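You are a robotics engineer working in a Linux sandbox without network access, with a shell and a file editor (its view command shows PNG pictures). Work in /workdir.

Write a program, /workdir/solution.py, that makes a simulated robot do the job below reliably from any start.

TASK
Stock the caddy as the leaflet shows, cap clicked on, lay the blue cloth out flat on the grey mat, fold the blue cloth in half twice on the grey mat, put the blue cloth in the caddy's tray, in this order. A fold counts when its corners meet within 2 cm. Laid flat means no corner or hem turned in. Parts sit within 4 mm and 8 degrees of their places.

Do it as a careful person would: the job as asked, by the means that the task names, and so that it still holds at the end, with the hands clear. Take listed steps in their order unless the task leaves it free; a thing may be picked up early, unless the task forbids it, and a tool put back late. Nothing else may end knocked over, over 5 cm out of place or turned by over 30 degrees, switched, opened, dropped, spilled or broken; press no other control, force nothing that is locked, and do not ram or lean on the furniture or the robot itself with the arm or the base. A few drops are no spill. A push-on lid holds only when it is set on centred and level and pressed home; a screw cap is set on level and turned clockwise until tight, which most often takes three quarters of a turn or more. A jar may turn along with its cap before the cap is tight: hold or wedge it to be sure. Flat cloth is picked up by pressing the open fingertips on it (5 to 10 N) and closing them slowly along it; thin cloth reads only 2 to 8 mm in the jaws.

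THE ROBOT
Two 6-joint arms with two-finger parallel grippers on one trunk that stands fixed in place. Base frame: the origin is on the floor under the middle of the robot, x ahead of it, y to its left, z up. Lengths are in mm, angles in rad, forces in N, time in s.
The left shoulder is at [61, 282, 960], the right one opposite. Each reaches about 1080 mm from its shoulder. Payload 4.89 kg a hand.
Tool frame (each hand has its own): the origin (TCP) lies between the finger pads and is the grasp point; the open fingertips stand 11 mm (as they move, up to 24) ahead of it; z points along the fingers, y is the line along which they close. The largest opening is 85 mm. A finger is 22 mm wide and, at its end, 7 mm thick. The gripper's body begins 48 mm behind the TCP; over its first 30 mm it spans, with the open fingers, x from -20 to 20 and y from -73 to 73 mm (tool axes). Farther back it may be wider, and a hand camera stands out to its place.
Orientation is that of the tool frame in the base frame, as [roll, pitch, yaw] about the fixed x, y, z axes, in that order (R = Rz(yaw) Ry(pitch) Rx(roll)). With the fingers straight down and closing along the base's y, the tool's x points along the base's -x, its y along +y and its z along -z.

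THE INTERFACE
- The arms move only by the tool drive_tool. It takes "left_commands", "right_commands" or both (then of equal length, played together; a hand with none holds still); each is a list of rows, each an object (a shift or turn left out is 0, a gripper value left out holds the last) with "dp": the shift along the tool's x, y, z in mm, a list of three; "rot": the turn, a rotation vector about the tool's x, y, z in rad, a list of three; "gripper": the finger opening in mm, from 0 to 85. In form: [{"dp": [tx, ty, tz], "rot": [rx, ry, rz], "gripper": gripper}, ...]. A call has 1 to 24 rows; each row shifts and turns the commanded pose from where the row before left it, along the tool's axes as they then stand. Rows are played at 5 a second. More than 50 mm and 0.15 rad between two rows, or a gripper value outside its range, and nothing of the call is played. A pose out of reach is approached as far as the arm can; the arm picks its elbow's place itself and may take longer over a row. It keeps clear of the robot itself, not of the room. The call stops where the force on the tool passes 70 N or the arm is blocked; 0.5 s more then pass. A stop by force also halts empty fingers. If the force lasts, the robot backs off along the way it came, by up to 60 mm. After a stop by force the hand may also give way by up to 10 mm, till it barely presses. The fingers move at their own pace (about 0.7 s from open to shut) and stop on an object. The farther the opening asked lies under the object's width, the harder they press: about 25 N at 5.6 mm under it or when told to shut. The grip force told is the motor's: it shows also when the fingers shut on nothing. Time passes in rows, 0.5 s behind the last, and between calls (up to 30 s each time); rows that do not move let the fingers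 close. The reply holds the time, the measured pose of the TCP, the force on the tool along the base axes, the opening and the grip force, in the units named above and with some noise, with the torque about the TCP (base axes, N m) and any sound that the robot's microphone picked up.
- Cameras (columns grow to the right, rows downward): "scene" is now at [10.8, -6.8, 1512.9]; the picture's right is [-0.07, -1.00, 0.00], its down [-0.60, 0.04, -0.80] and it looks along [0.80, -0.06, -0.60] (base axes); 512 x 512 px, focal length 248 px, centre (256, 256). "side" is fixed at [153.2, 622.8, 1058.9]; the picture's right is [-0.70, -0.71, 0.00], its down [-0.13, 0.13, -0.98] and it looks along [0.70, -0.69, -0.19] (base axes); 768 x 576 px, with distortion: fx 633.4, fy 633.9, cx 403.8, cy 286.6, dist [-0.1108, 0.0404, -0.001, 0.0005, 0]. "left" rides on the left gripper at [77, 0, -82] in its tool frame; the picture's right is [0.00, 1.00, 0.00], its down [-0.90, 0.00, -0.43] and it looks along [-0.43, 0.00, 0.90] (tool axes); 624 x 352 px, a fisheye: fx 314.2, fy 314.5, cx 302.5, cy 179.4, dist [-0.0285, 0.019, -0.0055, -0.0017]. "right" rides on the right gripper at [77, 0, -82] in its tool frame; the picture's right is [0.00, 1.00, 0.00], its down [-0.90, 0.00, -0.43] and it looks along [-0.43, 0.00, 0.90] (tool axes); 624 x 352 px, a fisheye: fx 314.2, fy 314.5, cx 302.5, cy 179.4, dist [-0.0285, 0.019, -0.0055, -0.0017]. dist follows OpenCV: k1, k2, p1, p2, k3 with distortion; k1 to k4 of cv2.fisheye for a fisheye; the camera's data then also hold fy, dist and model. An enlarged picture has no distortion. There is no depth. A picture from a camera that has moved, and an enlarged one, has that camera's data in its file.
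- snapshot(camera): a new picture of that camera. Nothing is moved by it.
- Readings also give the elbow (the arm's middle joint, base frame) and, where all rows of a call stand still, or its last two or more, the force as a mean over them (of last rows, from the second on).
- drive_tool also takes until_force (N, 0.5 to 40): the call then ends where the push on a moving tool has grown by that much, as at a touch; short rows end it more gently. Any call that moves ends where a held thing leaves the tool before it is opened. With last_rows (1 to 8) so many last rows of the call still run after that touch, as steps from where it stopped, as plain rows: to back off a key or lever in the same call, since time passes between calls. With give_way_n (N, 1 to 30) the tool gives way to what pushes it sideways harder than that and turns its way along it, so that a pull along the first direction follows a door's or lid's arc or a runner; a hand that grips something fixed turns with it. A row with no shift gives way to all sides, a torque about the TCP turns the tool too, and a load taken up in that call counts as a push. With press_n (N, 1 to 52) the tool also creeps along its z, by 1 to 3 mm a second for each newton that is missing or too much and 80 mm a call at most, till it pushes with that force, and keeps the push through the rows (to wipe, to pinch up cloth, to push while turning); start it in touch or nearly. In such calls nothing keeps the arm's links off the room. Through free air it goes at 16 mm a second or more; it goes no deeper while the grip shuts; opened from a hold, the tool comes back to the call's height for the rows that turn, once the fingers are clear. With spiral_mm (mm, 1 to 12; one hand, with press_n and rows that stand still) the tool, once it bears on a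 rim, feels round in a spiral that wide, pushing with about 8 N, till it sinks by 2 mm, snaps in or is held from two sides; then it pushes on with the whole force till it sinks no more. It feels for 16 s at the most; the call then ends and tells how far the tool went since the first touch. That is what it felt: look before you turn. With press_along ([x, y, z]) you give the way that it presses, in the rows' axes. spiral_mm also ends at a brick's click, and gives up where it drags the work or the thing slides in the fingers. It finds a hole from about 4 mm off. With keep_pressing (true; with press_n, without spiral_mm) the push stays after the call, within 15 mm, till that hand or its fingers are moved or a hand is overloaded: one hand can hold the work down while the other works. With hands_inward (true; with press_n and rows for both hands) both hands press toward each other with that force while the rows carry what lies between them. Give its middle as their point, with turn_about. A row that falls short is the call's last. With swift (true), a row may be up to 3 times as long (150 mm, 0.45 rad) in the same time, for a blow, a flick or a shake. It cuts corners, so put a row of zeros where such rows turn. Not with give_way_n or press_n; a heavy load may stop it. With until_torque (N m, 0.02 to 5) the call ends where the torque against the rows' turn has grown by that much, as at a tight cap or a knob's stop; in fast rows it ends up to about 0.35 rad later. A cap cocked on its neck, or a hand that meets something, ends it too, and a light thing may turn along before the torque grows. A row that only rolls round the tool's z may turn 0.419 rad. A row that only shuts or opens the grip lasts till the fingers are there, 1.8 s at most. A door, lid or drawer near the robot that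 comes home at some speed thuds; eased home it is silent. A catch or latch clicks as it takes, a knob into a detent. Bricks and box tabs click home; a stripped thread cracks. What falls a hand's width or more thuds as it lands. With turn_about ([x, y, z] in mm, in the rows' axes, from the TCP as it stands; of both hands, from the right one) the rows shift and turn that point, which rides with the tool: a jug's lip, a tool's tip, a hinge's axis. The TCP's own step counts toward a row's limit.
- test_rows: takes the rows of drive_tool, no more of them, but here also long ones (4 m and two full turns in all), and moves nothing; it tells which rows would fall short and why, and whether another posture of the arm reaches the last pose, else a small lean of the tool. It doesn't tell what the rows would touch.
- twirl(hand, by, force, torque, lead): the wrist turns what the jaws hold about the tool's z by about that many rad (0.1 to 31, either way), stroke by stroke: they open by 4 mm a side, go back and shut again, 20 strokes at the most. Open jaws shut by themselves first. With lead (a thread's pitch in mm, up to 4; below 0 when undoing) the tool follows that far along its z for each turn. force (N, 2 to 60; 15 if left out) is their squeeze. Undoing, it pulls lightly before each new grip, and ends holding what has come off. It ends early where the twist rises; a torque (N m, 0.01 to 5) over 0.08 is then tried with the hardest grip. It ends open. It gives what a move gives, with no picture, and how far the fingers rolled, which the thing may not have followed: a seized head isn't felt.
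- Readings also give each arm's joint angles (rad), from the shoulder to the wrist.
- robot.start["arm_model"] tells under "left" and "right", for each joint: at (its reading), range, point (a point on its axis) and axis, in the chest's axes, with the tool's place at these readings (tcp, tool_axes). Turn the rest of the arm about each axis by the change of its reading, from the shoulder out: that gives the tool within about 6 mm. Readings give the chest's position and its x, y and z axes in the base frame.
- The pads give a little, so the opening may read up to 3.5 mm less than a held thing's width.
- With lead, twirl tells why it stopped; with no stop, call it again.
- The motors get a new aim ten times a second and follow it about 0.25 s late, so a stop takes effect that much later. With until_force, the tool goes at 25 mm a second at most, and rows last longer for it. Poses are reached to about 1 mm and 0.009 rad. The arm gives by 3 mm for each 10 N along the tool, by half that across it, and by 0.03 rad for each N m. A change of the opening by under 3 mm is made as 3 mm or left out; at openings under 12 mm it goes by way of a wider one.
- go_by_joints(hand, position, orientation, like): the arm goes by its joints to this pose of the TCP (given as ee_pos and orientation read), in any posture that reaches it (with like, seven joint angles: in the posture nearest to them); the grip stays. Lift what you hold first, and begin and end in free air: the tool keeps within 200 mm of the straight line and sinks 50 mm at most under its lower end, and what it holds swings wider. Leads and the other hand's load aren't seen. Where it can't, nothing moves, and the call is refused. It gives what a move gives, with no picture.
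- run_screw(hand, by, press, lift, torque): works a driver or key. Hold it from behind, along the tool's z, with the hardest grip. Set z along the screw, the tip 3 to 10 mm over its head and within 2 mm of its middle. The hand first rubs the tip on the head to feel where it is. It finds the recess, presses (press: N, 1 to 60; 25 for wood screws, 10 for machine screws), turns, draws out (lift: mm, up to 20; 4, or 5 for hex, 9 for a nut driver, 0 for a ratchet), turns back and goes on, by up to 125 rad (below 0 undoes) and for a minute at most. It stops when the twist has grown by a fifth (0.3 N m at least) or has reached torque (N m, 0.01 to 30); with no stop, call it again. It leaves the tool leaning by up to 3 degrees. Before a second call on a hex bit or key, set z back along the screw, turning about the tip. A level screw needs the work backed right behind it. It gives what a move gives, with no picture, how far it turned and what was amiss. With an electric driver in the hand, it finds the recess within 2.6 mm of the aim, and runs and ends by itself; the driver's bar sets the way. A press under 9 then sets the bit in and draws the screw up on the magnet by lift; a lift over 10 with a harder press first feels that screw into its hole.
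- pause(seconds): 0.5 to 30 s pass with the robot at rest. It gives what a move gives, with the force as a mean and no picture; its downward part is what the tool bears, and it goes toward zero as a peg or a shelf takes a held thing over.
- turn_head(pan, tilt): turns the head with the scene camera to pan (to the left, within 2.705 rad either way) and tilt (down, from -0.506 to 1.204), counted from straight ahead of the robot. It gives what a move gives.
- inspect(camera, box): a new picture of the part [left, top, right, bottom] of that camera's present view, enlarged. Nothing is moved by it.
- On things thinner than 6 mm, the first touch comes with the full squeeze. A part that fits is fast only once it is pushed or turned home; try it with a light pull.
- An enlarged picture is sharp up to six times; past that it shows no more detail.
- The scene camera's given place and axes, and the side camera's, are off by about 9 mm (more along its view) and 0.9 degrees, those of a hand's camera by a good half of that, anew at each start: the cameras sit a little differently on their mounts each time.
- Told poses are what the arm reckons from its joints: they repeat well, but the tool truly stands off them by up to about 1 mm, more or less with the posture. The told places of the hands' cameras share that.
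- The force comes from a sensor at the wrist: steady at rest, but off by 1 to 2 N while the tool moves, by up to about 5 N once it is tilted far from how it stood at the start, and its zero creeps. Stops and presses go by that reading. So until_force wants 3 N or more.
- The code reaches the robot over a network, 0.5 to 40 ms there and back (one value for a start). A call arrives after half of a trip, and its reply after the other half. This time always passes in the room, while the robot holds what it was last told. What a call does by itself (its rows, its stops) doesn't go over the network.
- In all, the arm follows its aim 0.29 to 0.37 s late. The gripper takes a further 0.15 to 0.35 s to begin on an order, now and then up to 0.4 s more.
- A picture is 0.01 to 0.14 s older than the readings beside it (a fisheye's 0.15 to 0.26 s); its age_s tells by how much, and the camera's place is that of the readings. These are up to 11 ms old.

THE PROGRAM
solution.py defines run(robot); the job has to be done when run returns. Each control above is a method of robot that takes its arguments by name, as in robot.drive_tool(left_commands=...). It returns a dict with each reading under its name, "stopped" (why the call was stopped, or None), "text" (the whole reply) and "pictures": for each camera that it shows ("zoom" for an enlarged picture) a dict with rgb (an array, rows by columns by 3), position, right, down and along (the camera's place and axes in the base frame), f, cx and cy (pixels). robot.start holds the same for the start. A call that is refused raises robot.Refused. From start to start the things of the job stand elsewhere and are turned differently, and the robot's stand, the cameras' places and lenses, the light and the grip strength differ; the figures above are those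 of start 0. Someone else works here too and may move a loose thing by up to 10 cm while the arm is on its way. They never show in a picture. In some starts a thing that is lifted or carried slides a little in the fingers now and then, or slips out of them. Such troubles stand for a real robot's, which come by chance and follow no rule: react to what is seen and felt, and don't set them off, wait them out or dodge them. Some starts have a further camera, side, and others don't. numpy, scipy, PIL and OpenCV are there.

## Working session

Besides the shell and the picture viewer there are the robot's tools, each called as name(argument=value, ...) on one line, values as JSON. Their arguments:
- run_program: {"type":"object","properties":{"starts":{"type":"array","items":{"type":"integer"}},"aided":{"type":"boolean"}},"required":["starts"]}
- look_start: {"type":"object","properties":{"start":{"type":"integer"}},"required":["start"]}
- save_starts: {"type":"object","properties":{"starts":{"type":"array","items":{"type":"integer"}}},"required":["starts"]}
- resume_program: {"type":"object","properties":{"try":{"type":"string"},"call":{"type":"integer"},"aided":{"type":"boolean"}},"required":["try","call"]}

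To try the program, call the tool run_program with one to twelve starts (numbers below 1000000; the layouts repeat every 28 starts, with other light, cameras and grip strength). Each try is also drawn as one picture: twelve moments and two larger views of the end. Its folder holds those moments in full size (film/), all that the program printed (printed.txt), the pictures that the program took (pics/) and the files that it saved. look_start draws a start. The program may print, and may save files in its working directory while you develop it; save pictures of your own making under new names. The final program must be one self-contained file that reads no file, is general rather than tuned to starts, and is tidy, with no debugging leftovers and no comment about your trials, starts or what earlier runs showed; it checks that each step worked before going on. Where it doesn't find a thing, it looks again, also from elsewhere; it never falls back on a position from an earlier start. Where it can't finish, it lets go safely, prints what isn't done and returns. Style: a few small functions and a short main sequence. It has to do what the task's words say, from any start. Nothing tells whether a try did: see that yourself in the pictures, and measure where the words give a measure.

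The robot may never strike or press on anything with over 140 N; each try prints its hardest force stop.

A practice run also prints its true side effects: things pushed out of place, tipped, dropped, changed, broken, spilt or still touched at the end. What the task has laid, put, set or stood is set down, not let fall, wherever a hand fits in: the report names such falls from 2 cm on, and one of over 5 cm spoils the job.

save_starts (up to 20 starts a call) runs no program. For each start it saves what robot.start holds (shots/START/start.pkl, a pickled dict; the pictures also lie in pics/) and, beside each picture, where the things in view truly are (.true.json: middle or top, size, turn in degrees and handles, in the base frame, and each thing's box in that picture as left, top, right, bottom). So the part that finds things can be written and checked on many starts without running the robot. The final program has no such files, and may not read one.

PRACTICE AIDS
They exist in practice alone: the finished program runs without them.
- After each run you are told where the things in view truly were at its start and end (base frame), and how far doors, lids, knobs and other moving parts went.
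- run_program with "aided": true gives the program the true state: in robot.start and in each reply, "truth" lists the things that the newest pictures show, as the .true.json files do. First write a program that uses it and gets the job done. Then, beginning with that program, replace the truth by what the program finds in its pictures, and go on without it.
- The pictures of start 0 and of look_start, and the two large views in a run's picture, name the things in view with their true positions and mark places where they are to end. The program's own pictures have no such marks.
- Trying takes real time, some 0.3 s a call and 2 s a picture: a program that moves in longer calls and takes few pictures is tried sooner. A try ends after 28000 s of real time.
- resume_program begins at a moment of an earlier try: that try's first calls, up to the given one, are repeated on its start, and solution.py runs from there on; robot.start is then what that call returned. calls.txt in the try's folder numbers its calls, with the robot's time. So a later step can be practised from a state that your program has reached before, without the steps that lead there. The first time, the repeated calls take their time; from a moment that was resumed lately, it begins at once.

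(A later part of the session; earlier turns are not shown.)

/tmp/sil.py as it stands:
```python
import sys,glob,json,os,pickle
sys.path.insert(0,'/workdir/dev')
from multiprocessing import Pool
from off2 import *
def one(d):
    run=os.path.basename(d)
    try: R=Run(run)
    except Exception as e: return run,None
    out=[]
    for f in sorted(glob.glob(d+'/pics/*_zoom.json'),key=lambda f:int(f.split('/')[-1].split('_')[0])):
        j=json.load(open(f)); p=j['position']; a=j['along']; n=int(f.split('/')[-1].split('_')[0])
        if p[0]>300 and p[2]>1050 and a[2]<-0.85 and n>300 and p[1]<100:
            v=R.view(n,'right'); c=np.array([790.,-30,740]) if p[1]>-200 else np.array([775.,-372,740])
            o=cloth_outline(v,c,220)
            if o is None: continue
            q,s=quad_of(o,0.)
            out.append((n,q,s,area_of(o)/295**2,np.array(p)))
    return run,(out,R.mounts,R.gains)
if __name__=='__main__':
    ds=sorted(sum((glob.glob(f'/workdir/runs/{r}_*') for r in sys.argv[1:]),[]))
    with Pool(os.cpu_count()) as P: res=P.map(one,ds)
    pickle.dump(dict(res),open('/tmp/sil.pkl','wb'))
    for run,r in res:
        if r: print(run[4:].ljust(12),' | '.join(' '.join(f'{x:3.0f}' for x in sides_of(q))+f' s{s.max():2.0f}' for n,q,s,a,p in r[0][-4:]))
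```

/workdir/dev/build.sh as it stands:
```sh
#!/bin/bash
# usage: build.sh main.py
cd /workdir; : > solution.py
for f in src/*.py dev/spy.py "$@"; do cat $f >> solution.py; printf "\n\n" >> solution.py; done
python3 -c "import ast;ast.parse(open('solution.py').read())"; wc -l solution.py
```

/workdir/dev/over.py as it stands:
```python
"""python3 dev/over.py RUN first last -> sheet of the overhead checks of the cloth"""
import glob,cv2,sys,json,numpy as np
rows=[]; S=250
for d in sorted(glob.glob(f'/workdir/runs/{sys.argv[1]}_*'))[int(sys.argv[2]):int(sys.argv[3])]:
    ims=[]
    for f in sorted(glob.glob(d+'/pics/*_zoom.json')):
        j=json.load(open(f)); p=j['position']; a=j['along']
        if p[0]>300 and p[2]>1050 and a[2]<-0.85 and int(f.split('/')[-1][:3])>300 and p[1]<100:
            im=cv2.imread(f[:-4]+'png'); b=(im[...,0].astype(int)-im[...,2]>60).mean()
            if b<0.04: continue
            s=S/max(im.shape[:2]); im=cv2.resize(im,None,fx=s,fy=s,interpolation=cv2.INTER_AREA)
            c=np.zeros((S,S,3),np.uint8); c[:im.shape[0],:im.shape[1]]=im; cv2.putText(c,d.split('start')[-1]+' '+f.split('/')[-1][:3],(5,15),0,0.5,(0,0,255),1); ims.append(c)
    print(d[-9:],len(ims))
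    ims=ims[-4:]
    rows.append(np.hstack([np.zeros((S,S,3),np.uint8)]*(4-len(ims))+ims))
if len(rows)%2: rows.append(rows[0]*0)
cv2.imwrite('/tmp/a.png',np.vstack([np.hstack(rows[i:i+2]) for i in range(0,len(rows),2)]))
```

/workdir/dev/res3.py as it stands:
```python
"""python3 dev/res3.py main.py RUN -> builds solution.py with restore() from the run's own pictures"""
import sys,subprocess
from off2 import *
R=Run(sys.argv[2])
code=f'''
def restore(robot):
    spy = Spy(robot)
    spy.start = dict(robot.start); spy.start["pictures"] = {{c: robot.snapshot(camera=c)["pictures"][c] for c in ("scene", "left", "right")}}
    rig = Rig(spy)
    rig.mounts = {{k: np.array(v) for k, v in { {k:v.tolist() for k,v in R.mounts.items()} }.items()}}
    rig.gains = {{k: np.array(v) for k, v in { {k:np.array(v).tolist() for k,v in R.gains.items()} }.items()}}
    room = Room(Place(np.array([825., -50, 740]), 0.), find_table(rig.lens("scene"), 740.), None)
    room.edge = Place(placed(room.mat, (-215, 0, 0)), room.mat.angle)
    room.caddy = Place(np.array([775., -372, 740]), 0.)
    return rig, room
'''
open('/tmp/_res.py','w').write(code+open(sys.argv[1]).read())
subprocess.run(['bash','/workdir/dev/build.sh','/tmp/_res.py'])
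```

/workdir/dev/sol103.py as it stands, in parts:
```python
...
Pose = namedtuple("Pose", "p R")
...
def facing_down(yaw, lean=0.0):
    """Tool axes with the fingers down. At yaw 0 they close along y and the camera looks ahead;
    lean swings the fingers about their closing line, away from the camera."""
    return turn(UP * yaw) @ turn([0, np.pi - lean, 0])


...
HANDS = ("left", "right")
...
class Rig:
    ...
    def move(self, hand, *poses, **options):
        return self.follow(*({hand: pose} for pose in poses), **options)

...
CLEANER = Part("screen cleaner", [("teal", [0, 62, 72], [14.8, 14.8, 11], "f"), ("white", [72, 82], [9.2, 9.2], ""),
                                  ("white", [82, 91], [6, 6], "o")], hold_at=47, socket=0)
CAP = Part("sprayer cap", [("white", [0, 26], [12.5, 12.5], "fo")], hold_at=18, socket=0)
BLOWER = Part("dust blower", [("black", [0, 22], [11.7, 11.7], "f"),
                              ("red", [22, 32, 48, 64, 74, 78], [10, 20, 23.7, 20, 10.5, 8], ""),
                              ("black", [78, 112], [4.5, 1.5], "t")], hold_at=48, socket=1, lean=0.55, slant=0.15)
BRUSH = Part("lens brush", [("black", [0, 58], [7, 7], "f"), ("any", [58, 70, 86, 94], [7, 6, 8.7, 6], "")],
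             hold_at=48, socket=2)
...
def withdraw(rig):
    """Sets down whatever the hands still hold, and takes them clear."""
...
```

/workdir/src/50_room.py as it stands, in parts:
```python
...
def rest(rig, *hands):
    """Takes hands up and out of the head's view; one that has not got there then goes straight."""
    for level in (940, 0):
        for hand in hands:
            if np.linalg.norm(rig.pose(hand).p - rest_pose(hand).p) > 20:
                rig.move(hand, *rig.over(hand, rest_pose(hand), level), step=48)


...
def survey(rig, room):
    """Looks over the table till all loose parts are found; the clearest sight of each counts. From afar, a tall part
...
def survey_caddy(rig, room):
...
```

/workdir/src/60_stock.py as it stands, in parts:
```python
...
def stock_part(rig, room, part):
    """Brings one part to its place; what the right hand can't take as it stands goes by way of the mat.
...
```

run_program(starts=[999331,5027,5025,349567,168181,423984,692552,60623,85938,871183,571922,108721])

```text
start 999331: the program ran to its end; ended at 952 s after 494 calls; force stops 0; side effects: none; picture: runs/107_start999331/film.png
truly, at the start (base frame, mm): screen cleaner middle [1026.0, 309.0, 786.0], turned -79.0 degrees; dust blower middle [897.0, 282.0, 796.0], turned -85.0 degrees; lens brush middle [806.0, 174.0, 787.0], turned -102.0 degrees; swab tube middle [957.0, 357.0, 781.0], turned -78.0 degrees; sprayer cap middle [937.0, 170.0, 753.0], turned -103.0 degrees; blue cloth middle [756.0, 256.0, 757.0], its own corners [[801.0, 354.0, 741.0], [755.0, 279.0, 741.0], [644.0, 172.0, 741.0], [820.0, 243.0, 741.0]], 21% lying open; grey mat top [825.0, -50.0, 740.0], turned -90.0 degrees; caddy's tray top [775.0,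 -372.0, 744.0], turned -90.0 degrees
truly, at the end (base frame, mm): screen cleaner middle [910.0, -290.0, 790.0], turned -78.0 degrees; dust blower middle [909.0, -352.0, 800.0], turned -85.0 degrees; lens brush middle [908.0, -409.0, 791.0], turned -102.0 degrees; swab tube middle [908.0, -459.0, 785.0], turned -77.0 degrees; sprayer cap middle [910.0, -290.0, 829.0], turned -104.0 degrees; blue cloth middle [773.0, -380.0, 748.0], its own corners [[845.0, -308.0, 749.0], [841.0, -306.0, 748.0], [843.0, -303.0, 746.0], [835.0, -311.0, 745.0]], 26% lying open; grey mat top [825.0, -50.0, 740.0], turned -90.0 degrees; caddy's tray top [775.0, -372.0, 744.0], turned -90.0 degrees; screen care caddy middle [800.0, -372.0, 753.0], turned -90.0 degrees

start 5027: the program ran to its end; ended at 856 s after 446 calls; force stops 0; side effects: none; picture: runs/107_start5027/film.png
truly, at the start (base frame, mm): screen cleaner middle [866.0, 301.0, 786.0], turned -108.0 degrees; dust blower middle [1015.0, 248.0, 796.0], turned -104.0 degrees; lens brush middle [935.0, 163.0, 787.0], turned -90.0 degrees; swab tube middle [852.0, 244.0, 781.0], turned -81.0 degrees; sprayer cap middle [862.0, 166.0, 753.0], turned -72.0 degrees; blue cloth middle [756.0, 256.0, 757.0], its own corners [[801.0, 354.0, 741.0], [755.0, 279.0, 741.0], [644.0, 172.0, 741.0], [820.0, 243.0, 741.0]], 21% lying open; grey mat top [825.0, -50.0, 740.0], turned -90.0 degrees; caddy's tray top [775.0, -372.0, 744.0], turned -90.0 degrees; screen care caddy middle [800.0, -372.0, 753.0], turned -90.0 degrees
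truly, at the end (base frame, mm): screen cleaner middle [906.0, -289.0, 790.0], turned -109.0 degrees; dust blower middle [906.0, -352.0, 800.0], turned 165.0 degrees; lens brush middle [906.0, -409.0, 791.0], turned -90.0 degrees; swab tube middle [905.0, -458.0, 785.0], turned -78.0 degrees; sprayer cap middle [906.0, -289.0, 829.0], turned -73.0 degrees; blue cloth middle [774.0, -374.0, 748.0], its own corners [[844.0, -307.0, 745.0], [847.0, -306.0, 753.0], [850.0, -304.0, 747.0], [841.0, -302.0, 749.0]], 26% lying open; grey mat top [825.0, -50.0, 740.0], turned -90.0 degrees; caddy's tray top [773.0, -372.0, 744.0], turned -90.0 degrees; screen care caddy middle [798.0, -372.0, 753.0], turned -90.0 degrees

start 5025: the program ran to its end; ended at 838 s after 437 calls; force stops 0; side effects: none; picture: runs/107_start5025/film.png
truly, at the start (base frame, mm): screen cleaner middle [916.0, 299.0, 786.0], turned -79.0 degrees; dust blower middle [863.0, 237.0, 796.0], turned -76.0 degrees; lens brush middle [950.0, 206.0, 787.0], turned -115.0 degrees; swab tube middle [980.0, 343.0, 781.0], turned -63.0 degrees; sprayer cap middle [819.0, 174.0, 753.0], turned -65.0 degrees; blue cloth middle [756.0, 256.0, 757.0], its own corners [[801.0, 354.0, 741.0], [755.0, 279.0, 741.0], [644.0, 172.0, 741.0], [820.0, 243.0, 741.0]], 21% lying open; grey mat top [825.0, -50.0, 740.0], turned -90.0 degrees; caddy's tray top [775.0, -372.0, 744.0], turned -90.0 degrees; screen care caddy middle [800.0, -372.0, 753.0], turned -90.0 degrees
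truly, at the end (base frame, mm): screen cleaner middle [906.0, -291.0, 790.0], turned -79.0 degrees; dust blower middle [907.0, -354.0, 800.0], turned -76.0 degrees; lens brush middle [907.0, -409.0, 791.0], turned -115.0 degrees; swab tube middle [907.0, -459.0, 785.0], turned -64.0 degrees; sprayer cap middle [906.0, -291.0, 829.0], turned -65.0 degrees; blue cloth middle [771.0, -368.0, 748.0], its own corners [[841.0, -300.0, 745.0], [840.0, -298.0, 756.0], [841.0, -293.0, 747.0], [834.0, -293.0, 749.0]], 26% lying open; grey mat top [825.0, -50.0, 740.0], turned -90.0 degrees; caddy's tray top [774.0, -373.0, 744.0], turned -90.0 degrees; screen care caddy middle [799.0, -373.0, 753.0], turned -90.0 degrees

start 349567: the program ran to its end; ended at 884 s after 466 calls; force stops 0; side effects: none; picture: runs/107_start349567/film.png
truly, at the start (base frame, mm): screen cleaner middle [866.0, 301.0, 786.0], turned -108.0 degrees; dust blower middle [1015.0, 248.0, 796.0], turned -104.0 degrees; lens brush middle [935.0, 163.0, 787.0], turned -90.0 degrees; swab tube middle [852.0, 244.0, 781.0], turned -81.0 degrees; sprayer cap middle [862.0, 166.0, 753.0], turned -72.0 degrees; blue cloth middle [756.0, 256.0, 757.0], its own corners [[801.0, 354.0, 741.0], [755.0, 279.0, 741.0], [644.0, 172.0, 741.0], [820.0, 243.0, 741.0]], 21% lying open; grey mat top [825.0, -50.0, 740.0], turned -90.0 degrees; caddy's tray top [775.0, -372.0, 744.0], turned -90.0 degrees; screen care caddy middle [800.0, -372.0, 753.0], turned -90.0 degrees
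truly, at the end (base frame, mm): screen cleaner middle [908.0, -290.0, 790.0], turned -108.0 degrees; dust blower middle [908.0, -352.0, 800.0], turned -134.0 degrees; lens brush middle [908.0, -409.0, 791.0], turned -90.0 degrees; swab tube middle [908.0, -458.0, 785.0], turned -81.0 degrees; sprayer cap middle [908.0, -290.0, 829.0], turned -73.0 degrees; blue cloth middle [774.0, -382.0, 748.0], its own corners [[846.0, -317.0, 745.0], [844.0, -313.0, 756.0], [847.0, -310.0, 745.0], [842.0, -310.0, 745.0]], 25% lying open; grey mat top [825.0, -50.0, 740.0], turned -90.0 degrees; caddy's tray top [775.0, -372.0, 744.0], turned -90.0 degrees; screen care caddy middle [800.0, -372.0, 753.0], turned -90.0 degrees

start 168181: the program ran to its end; ended at 831 s after 434 calls; force stops 0; side effects: none; picture: runs/107_start168181/film.png
truly, at the start (base frame, mm): screen cleaner middle [916.0, 299.0, 786.0], turned -79.0 degrees; dust blower middle [863.0, 237.0, 796.0], turned -76.0 degrees; lens brush middle [950.0, 206.0, 787.0], turned -115.0 degrees; swab tube middle [980.0, 343.0, 781.0], turned -63.0 degrees; sprayer cap middle [819.0, 174.0, 753.0], turned -65.0 degrees; blue cloth middle [756.0, 256.0, 757.0], its own corners [[801.0, 354.0, 741.0], [755.0, 279.0, 741.0], [644.0, 172.0, 741.0], [820.0, 243.0, 741.0]], 21% lying open; grey mat top [825.0, -50.0, 740.0], turned -90.0 degrees; caddy's tray top [775.0, -372.0, 744.0], turned -90.0 degrees
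truly, at the end (base frame, mm): screen cleaner middle [911.0, -290.0, 790.0], turned -79.0 degrees; dust blower middle [909.0, -352.0, 800.0], turned -75.0 degrees; lens brush middle [909.0, -409.0, 791.0], turned -115.0 degrees; swab tube middle [909.0, -458.0, 785.0], turned -63.0 degrees; sprayer cap middle [911.0, -290.0, 829.0], turned -64.0 degrees; blue cloth middle [776.0, -383.0, 748.0], its own corners [[847.0, -315.0, 745.0], [846.0, -316.0, 753.0], [848.0, -310.0, 749.0], [843.0, -310.0, 746.0]], 26% lying open; grey mat top [825.0, -50.0, 740.0], turned -90.0 degrees; caddy's tray top [775.0, -372.0, 744.0], turned -90.0 degrees; screen care caddy middle [800.0, -372.0, 753.0], turned -90.0 degrees

start 423984: the program ran to its end; ended at 1006 s after 507 calls; force stops 0; side effects: none; picture: runs/107_start423984/film.png
truly, at the start (base frame, mm): screen cleaner middle [841.0, 284.0, 786.0], turned -52.0 degrees; dust blower middle [947.0, 229.0, 796.0], turned -85.0 degrees; lens brush middle [868.0, 213.0, 787.0], turned -62.0 degrees; swab tube middle [917.0, 282.0, 781.0], turned -92.0 degrees; sprayer cap middle [823.0, 184.0, 753.0], turned -79.0 degrees; blue cloth middle [756.0, 256.0, 757.0], its own corners [[801.0, 354.0, 741.0], [755.0, 279.0, 741.0], [644.0, 172.0, 741.0], [820.0, 243.0, 741.0]], 21% lying open; grey mat top [825.0, -50.0, 740.0], turned -90.0 degrees; caddy's tray top [775.0, -372.0, 744.0], turned -90.0 degrees
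truly, at the end (base frame, mm): screen cleaner middle [908.0, -291.0, 790.0], turned -49.0 degrees; dust blower middle [909.0, -354.0, 800.0], turned -80.0 degrees; lens brush middle [909.0, -408.0, 791.0], turned -56.0 degrees; swab tube middle [909.0, -459.0, 785.0], turned -101.0 degrees; sprayer cap middle [908.0, -291.0, 829.0], turned -78.0 degrees; blue cloth middle [777.0, -375.0, 748.0], its own corners [[849.0, -309.0, 745.0], [848.0, -308.0, 756.0], [851.0, -303.0, 746.0], [845.0, -303.0, 746.0]], 27% lying open; grey mat top [825.0, -50.0, 740.0], turned -90.0 degrees; caddy's tray top [775.0, -372.0, 744.0], turned -90.0 degrees; screen care caddy middle [800.0, -372.0, 753.0], turned -90.0 degrees

start 692552: the program ran to its end; ended at 851 s after 436 calls; force stops 0; side effects: none; picture: runs/107_start692552/film.png
truly, at the start (base frame, mm): screen cleaner middle [870.0, 331.0, 786.0], turned -112.0 degrees; dust blower middle [939.0, 270.0, 796.0], turned -98.0 degrees; lens brush middle [836.0, 212.0, 787.0], turned -99.0 degrees; swab tube middle [947.0, 328.0, 781.0], turned -90.0 degrees; sprayer cap middle [975.0, 194.0, 753.0], turned -81.0 degrees; blue cloth middle [756.0, 256.0, 757.0], its own corners [[801.0, 354.0, 741.0], [755.0, 279.0, 741.0], [644.0, 172.0, 741.0], [820.0, 243.0, 741.0]], 21% lying open; grey mat top [825.0, -50.0, 740.0], turned -90.0 degrees; caddy's tray top [775.0, -372.0, 744.0], turned -90.0 degrees; screen care caddy middle [800.0, -372.0, 753.0], turned -90.0 degrees
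truly, at the end (base frame, mm): screen cleaner middle [909.0, -291.0, 790.0], turned -111.0 degrees; dust blower middle [910.0, -352.0, 800.0], turned -98.0 degrees; lens brush middle [908.0, -409.0, 791.0], turned -99.0 degrees; swab tube middle [908.0, -458.0, 785.0], turned -90.0 degrees; sprayer cap middle [909.0, -291.0, 829.0], turned -78.0 degrees; blue cloth middle [773.0, -378.0, 748.0], its own corners [[844.0, -309.0, 745.0], [843.0, -310.0, 754.0], [843.0, -304.0, 749.0], [838.0, -303.0, 745.0]], 26% lying open; grey mat top [825.0, -50.0, 740.0], turned -90.0 degrees; caddy's tray top [775.0, -372.0, 744.0], turned -90.0 degrees; screen care caddy middle [800.0, -372.0, 753.0], turned -90.0 degrees

start 60623: the program ran to its end; ended at 840 s after 438 calls; force stops 0; side effects: none; picture: runs/107_start60623/film.png
truly, at the start (base frame, mm): screen cleaner middle [1017.0, 274.0, 786.0], turned -91.0 degrees; dust blower middle [879.0, 230.0, 796.0], turned -98.0 degrees; lens brush middle [944.0, 190.0, 787.0], turned -130.0 degrees; swab tube middle [958.0, 297.0, 781.0], turned -54.0 degrees; sprayer cap middle [826.0, 161.0, 753.0], turned -88.0 degrees; blue cloth middle [756.0, 256.0, 757.0], its own corners [[801.0, 354.0, 741.0], [755.0, 279.0, 741.0], [644.0, 172.0, 741.0], [820.0, 243.0, 741.0]], 21% lying open; grey mat top [825.0, -50.0, 740.0], turned -90.0 degrees; caddy's tray top [775.0, -372.0, 744.0], turned -90.0 degrees; screen care caddy middle [800.0, -372.0, 753.0], turned -90.0 degrees
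truly, at the end (base frame, mm): screen cleaner middle [908.0, -289.0, 790.0], turned -90.0 degrees; dust blower middle [909.0, -353.0, 800.0], turned -98.0 degrees; lens brush middle [909.0, -408.0, 791.0], turned -129.0 degrees; swab tube middle [908.0, -458.0, 785.0], turned -54.0 degrees; sprayer cap middle [908.0, -289.0, 829.0], turned -88.0 degrees; blue cloth middle [774.0, -379.0, 748.0], its own corners [[844.0, -309.0, 745.0], [844.0, -310.0, 755.0], [844.0, -302.0, 749.0], [838.0, -302.0, 745.0]], 26% lying open; grey mat top [825.0, -50.0, 740.0], turned -90.0 degrees; caddy's tray top [775.0, -372.0, 744.0], turned -90.0 degrees; screen care caddy middle [800.0, -372.0, 753.0], turned -90.0 degrees

start 85938: the program ran to its end; ended at 894 s after 457 calls; force stops 0; side effects: none; picture: runs/107_start85938/film.png
truly, at the start (base frame, mm): screen cleaner middle [945.0, 303.0, 786.0], turned -123.0 degrees; dust blower middle [941.0, 228.0, 796.0], turned -82.0 degrees; lens brush middle [830.0, 167.0, 787.0], turned -58.0 degrees; swab tube middle [824.0, 351.0, 781.0], turned -59.0 degrees; sprayer cap middle [848.0, 224.0, 753.0], turned -79.0 degrees; blue cloth middle [756.0, 256.0, 757.0], its own corners [[801.0, 354.0, 741.0], [755.0, 279.0, 741.0], [644.0, 172.0, 741.0], [820.0, 243.0, 741.0]], 21% lying open; grey mat top [825.0, -50.0, 740.0], turned -90.0 degrees; caddy's tray top [775.0, -372.0, 744.0], turned -90.0 degrees
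truly, at the end (base frame, mm): screen cleaner middle [906.0, -289.0, 790.0], turned -124.0 degrees; dust blower middle [908.0, -352.0, 800.0], turned -45.0 degrees; lens brush middle [907.0, -409.0, 791.0], turned -58.0 degrees; swab tube middle [907.0, -457.0, 785.0], turned -59.0 degrees; sprayer cap middle [906.0, -289.0, 829.0], turned -94.0 degrees; blue cloth middle [772.0, -371.0, 748.0], its own corners [[847.0, -305.0, 745.0], [843.0, -304.0, 755.0], [844.0, -298.0, 746.0], [841.0, -298.0, 745.0]], 25% lying open; grey mat top [825.0, -50.0, 740.0], turned -90.0 degrees; caddy's tray top [774.0, -372.0, 744.0], turned -90.0 degrees; screen care caddy middle [799.0, -372.0, 753.0], turned -90.0 degrees

start 871183: the program ran to its end; ended at 884 s after 441 calls; force stops 0; side effects: none; picture: runs/107_start871183/film.png
truly, at the start (base frame, mm): screen cleaner middle [900.0, 293.0, 786.0], turned -76.0 degrees; dust blower middle [890.0, 230.0, 796.0], turned -88.0 degrees; lens brush middle [943.0, 202.0, 787.0], turned -98.0 degrees; swab tube middle [1033.0, 336.0, 781.0], turned -85.0 degrees; sprayer cap middle [810.0, 174.0, 753.0], turned -78.0 degrees; blue cloth middle [756.0, 256.0, 757.0], its own corners [[801.0, 354.0, 741.0], [755.0, 279.0, 741.0], [644.0, 172.0, 741.0], [820.0, 243.0, 741.0]], 21% lying open; grey mat top [825.0, -50.0, 740.0], turned -90.0 degrees; caddy's tray top [775.0, -372.0, 744.0], turned -90.0 degrees; screen care caddy middle [800.0, -372.0, 753.0], turned -90.0 degrees
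truly, at the end (base frame, mm): screen cleaner middle [908.0, -290.0, 790.0], turned -77.0 degrees; dust blower middle [910.0, -353.0, 800.0], turned -87.0 degrees; lens brush middle [909.0, -409.0, 791.0], turned -99.0 degrees; swab tube middle [909.0, -459.0, 785.0], turned -85.0 degrees; sprayer cap middle [908.0, -290.0, 829.0], turned -77.0 degrees; blue cloth middle [771.0, -369.0, 748.0], its own corners [[846.0, -298.0, 749.0], [840.0, -297.0, 747.0], [839.0, -295.0, 746.0], [839.0, -303.0, 745.0]], 27% lying open; grey mat top [825.0, -50.0, 740.0], turned -90.0 degrees; caddy's tray top [775.0, -372.0, 744.0], turned -90.0 degrees; screen care caddy middle [800.0, -372.0, 753.0], turned -90.0 degrees

start 571922: the program ran to its end; ended at 849 s after 445 calls; force stops 0; side effects: none; picture: runs/107_start571922/film.png
truly, at the start (base frame, mm): screen cleaner middle [1030.0, 191.0, 786.0], turned -51.0 degrees; dust blower middle [931.0, 260.0, 796.0], turned -96.0 degrees; lens brush middle [831.0, 207.0, 787.0], turned -124.0 degrees; swab tube middle [914.0, 354.0, 781.0], turned -109.0 degrees; sprayer cap middle [952.0, 182.0, 753.0], turned -122.0 degrees; blue cloth middle [756.0, 256.0, 757.0], its own corners [[801.0, 354.0, 741.0], [755.0, 279.0, 741.0], [644.0, 172.0, 741.0], [820.0, 243.0, 741.0]], 21% lying open; grey mat top [825.0, -50.0, 740.0], turned -90.0 degrees; caddy's tray top [775.0, -372.0, 744.0], turned -90.0 degrees
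truly, at the end (base frame, mm): screen cleaner middle [908.0, -291.0, 790.0], turned -51.0 degrees; dust blower middle [910.0, -353.0, 800.0], turned -96.0 degrees; lens brush middle [909.0, -410.0, 791.0], turned -124.0 degrees; swab tube middle [909.0, -459.0, 785.0], turned -109.0 degrees; sprayer cap middle [908.0, -291.0, 829.0], turned -93.0 degrees; blue cloth middle [774.0, -378.0, 748.0], its own corners [[848.0, -315.0, 745.0], [838.0, -307.0, 756.0], [845.0, -306.0, 746.0], [847.0, -308.0, 746.0]], 25% lying open; grey mat top [825.0, -50.0, 740.0], turned -90.0 degrees; caddy's tray top [775.0, -372.0, 744.0], turned -90.0 degrees; screen care caddy middle [800.0, -372.0, 753.0], turned -90.0 degrees

start 108721: the program ran to its end; ended at 802 s after 423 calls; force stops 0; side effects: none; picture: runs/107_start108721/film.png
truly, at the start (base frame, mm): screen cleaner middle [905.0, 289.0, 786.0], turned -92.0 degrees; dust blower middle [1005.0, 171.0, 796.0], turned -91.0 degrees; lens brush middle [828.0, 180.0, 787.0], turned -81.0 degrees; swab tube middle [854.0, 394.0, 781.0], turned -104.0 degrees; sprayer cap middle [943.0, 205.0, 753.0], turned -68.0 degrees; blue cloth middle [756.0, 256.0, 757.0], its own corners [[801.0, 354.0, 741.0], [755.0, 279.0, 741.0], [644.0, 172.0, 741.0], [820.0, 243.0, 741.0]], 21% lying open; grey mat top [825.0, -50.0, 740.0], turned -90.0 degrees; caddy's tray top [775.0, -372.0, 744.0], turned -90.0 degrees; screen care caddy middle [800.0, -372.0, 753.0], turned -90.0 degrees
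truly, at the end (base frame, mm): screen cleaner middle [905.0, -291.0, 790.0], turned -92.0 degrees; dust blower middle [906.0, -352.0, 800.0], turned -92.0 degrees; lens brush middle [905.0, -408.0, 791.0], turned -81.0 degrees; swab tube middle [905.0, -459.0, 785.0], turned -103.0 degrees; sprayer cap middle [905.0, -291.0, 829.0], turned -67.0 degrees; blue cloth middle [771.0, -374.0, 748.0], its own corners [[844.0, -307.0, 745.0], [842.0, -306.0, 754.0], [844.0, -301.0, 750.0], [839.0, -302.0, 748.0]], 26% lying open; grey mat top [825.0, -50.0, 740.0], turned -90.0 degrees; caddy's tray top [772.0, -373.0, 744.0], turned -90.0 degrees; screen care caddy middle [797.0, -373.0, 753.0], turned -90.0 degrees
```

```bash
cd /workdir && cat runs/107_*/printed.txt; python3 dev/over.py 107 0 12; python3 /tmp/sil.py 107; mkdir -p dev/old107 && cp src/*.py dev/old107/ && cp solution.py dev/sol107.py
```

```text
art108721 4
art168181 4
art349567 4
art423984 4
start5025 4
start5027 4
art571922 4
tart60623 4
art692552 4
tart85938 4
art871183 4
art999331 4
start108721  294 295 296 293 s 4 | 297 151 301 151 s 4 | 147 153 154 151 s 3 | 153 151 154 150 s 4
start168181  294 295 295 294 s 4 | 296 151 301 150 s 3 | 146 152 154 153 s 3 | 155 149 155 149 s 4
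start349567  295 294 292 297 s 4 | 293 151 301 148 s 4 | 145 152 152 153 s 3 | 153 149 153 150 s 3
start423984  297 294 294 294 s 5 | 294 152 300 149 s 4 | 148 152 154 155 s 5 | 157 150 155 151 s 5
start5025    296 296 294 294 s 4 | 294 148 301 152 s 4 | 149 151 152 152 s 2 | 154 151 155 150 s 4
start5027    293 294 290 295 s 4 | 294 151 301 150 s 4 | 145 153 154 153 s 3 | 157 150 155 150 s 5
start571922  297 294 292 298 s 4 | 293 148 303 149 s 5 | 152 152 153 153 s 4 | 152 150 155 149 s 5
start60623   294 295 294 293 s 4 | 297 149 301 149 s 4 | 147 153 154 153 s 3 | 155 149 155 152 s 4
start692552  297 295 296 294 s 4 | 295 149 302 152 s 4 | 148 153 153 152 s 3 | 155 150 156 152 s 4
start85938   295 296 295 292 s 4 | 299 152 301 149 s 3 | 147 153 154 151 s 3 | 152 149 156 153 s 5
start871183  294 295 295 296 s 3 | 297 145 302 149 s 3 | 151 150 154 156 s 7 | 158 150 152 155 s 6
start999331  296 296 296 296 s 4 | 299 147 301 149 s 2 | 147 150 154 149 s 4 | 152 149 150 154 s 5
```

View /tmp/a.png

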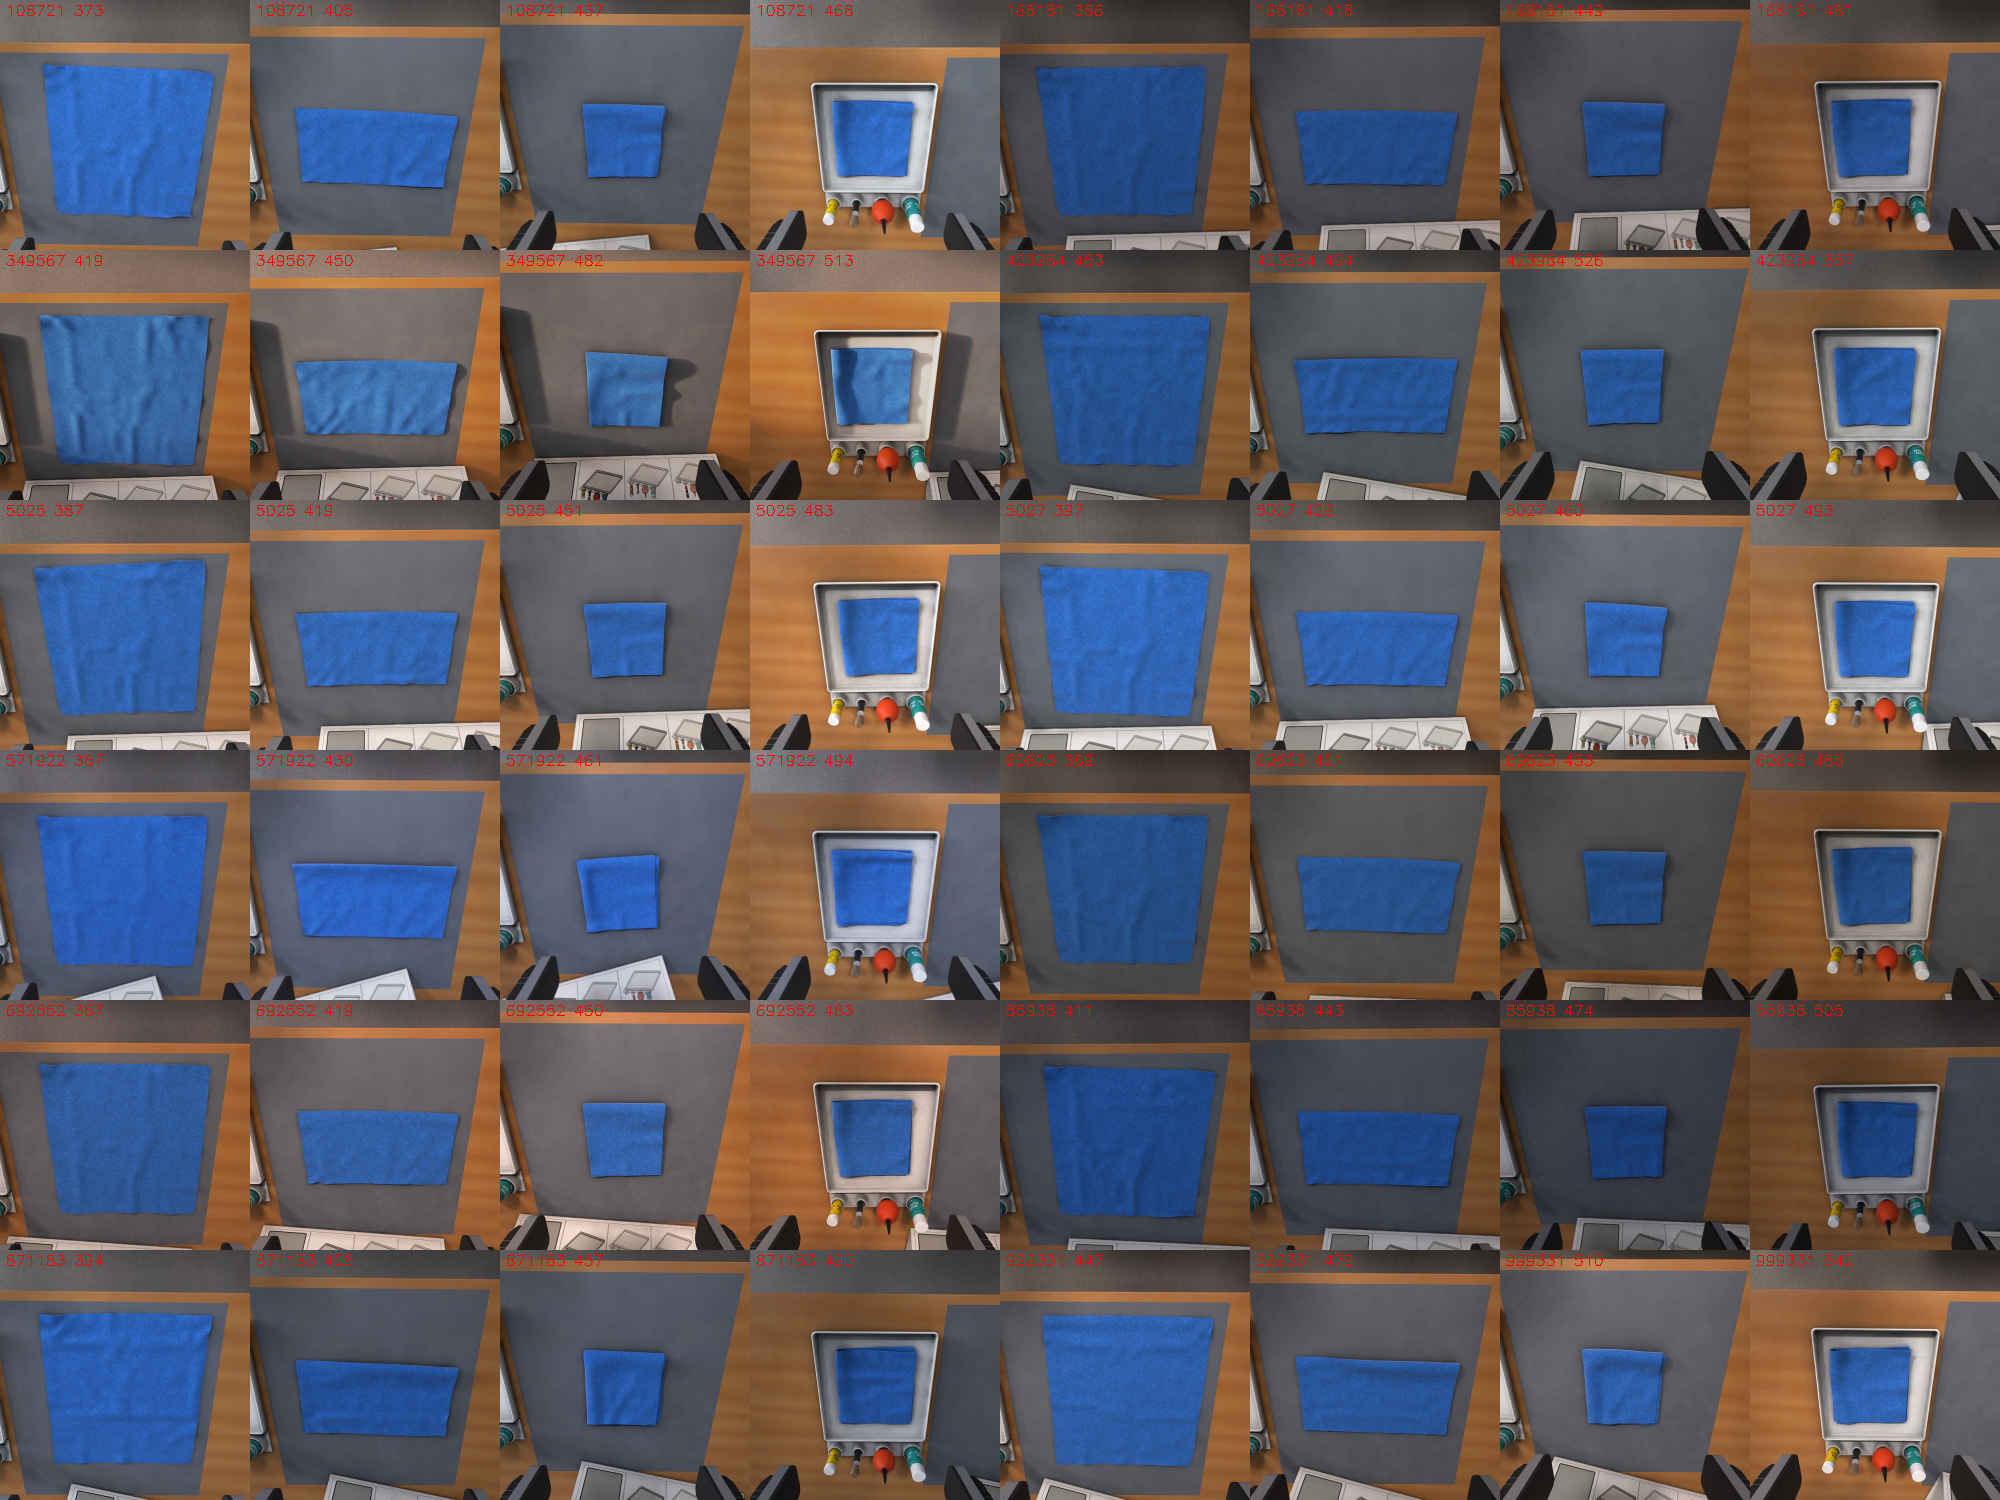

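```bash
cd /workdir && cat > /tmp/m1.py <<'E'
def run(robot):
    rig, room = restore(robot)
    room.seated = [CLEANER, CAP, BLOWER]
    R = facing_down(0, 0.1)
    at = lambda x, z: Pose(np.array([x, 98., z]) - 24 * R[:, 2], R)
    rest(rig, *HANDS)
    rig.move("left", at(905, 900), grip=0)
    rig.move("left", at(905, 744), step=10)
    rig.move("left", at(950, 744), step=2, until_force=4)
    rig.move("left", at(935, 760), at(900, 900), step=10)
    survey_caddy(rig, room)
    survey(rig, room)
    stock_part(rig, room, BRUSH)
    withdraw(rig)
E
python3 dev/res3.py /tmp/m1.py 105_start5027
```

```text
1977 solution.py
```

resume_program(try="105_start5027", call=280, aided=true)

```text
start 5027: the program ran to its end; ended at 792 s after 126 calls; force stops 0; side effects: none; picture: runs/108_start5027/film.png
truly, at the start (base frame, mm): screen cleaner middle [866.0, 301.0, 786.0], turned -108.0 degrees; dust blower middle [1015.0, 248.0, 796.0], turned -104.0 degrees; lens brush middle [935.0, 163.0, 787.0], turned -90.0 degrees; swab tube middle [852.0, 244.0, 781.0], turned -81.0 degrees; sprayer cap middle [862.0, 166.0, 753.0], turned -72.0 degrees; blue cloth middle [756.0, 256.0, 757.0], its own corners [[801.0, 354.0, 741.0], [755.0, 279.0, 741.0], [644.0, 172.0, 741.0], [820.0, 243.0, 741.0]], 21% lying open; grey mat top [825.0, -50.0, 740.0], turned -90.0 degrees; caddy's tray top [775.0, -372.0, 744.0], turned -90.0 degrees; screen care caddy middle [800.0, -372.0, 753.0], turned -90.0 degrees
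truly, at the end (base frame, mm): screen cleaner middle [907.0, -291.0, 790.0], turned -109.0 degrees; dust blower middle [909.0, -354.0, 800.0], turned -139.0 degrees; lens brush middle [907.0, -410.0, 791.0], turned -132.0 degrees; swab tube middle [852.0, 244.0, 781.0], turned -81.0 degrees; sprayer cap middle [907.0, -291.0, 829.0], turned -74.0 degrees; blue cloth middle [756.0, 256.0, 757.0], its own corners [[801.0, 354.0, 741.0], [755.0, 279.0, 741.0], [644.0, 172.0, 741.0], [820.0, 243.0, 741.0]], 21% lying open; grey mat top [825.0, -50.0, 740.0], turned -90.0 degrees; caddy's tray top [774.0, -373.0, 744.0], turned -90.0 degrees; screen care caddy middle [799.0, -373.0, 753.0], turned -90.0 degrees
```

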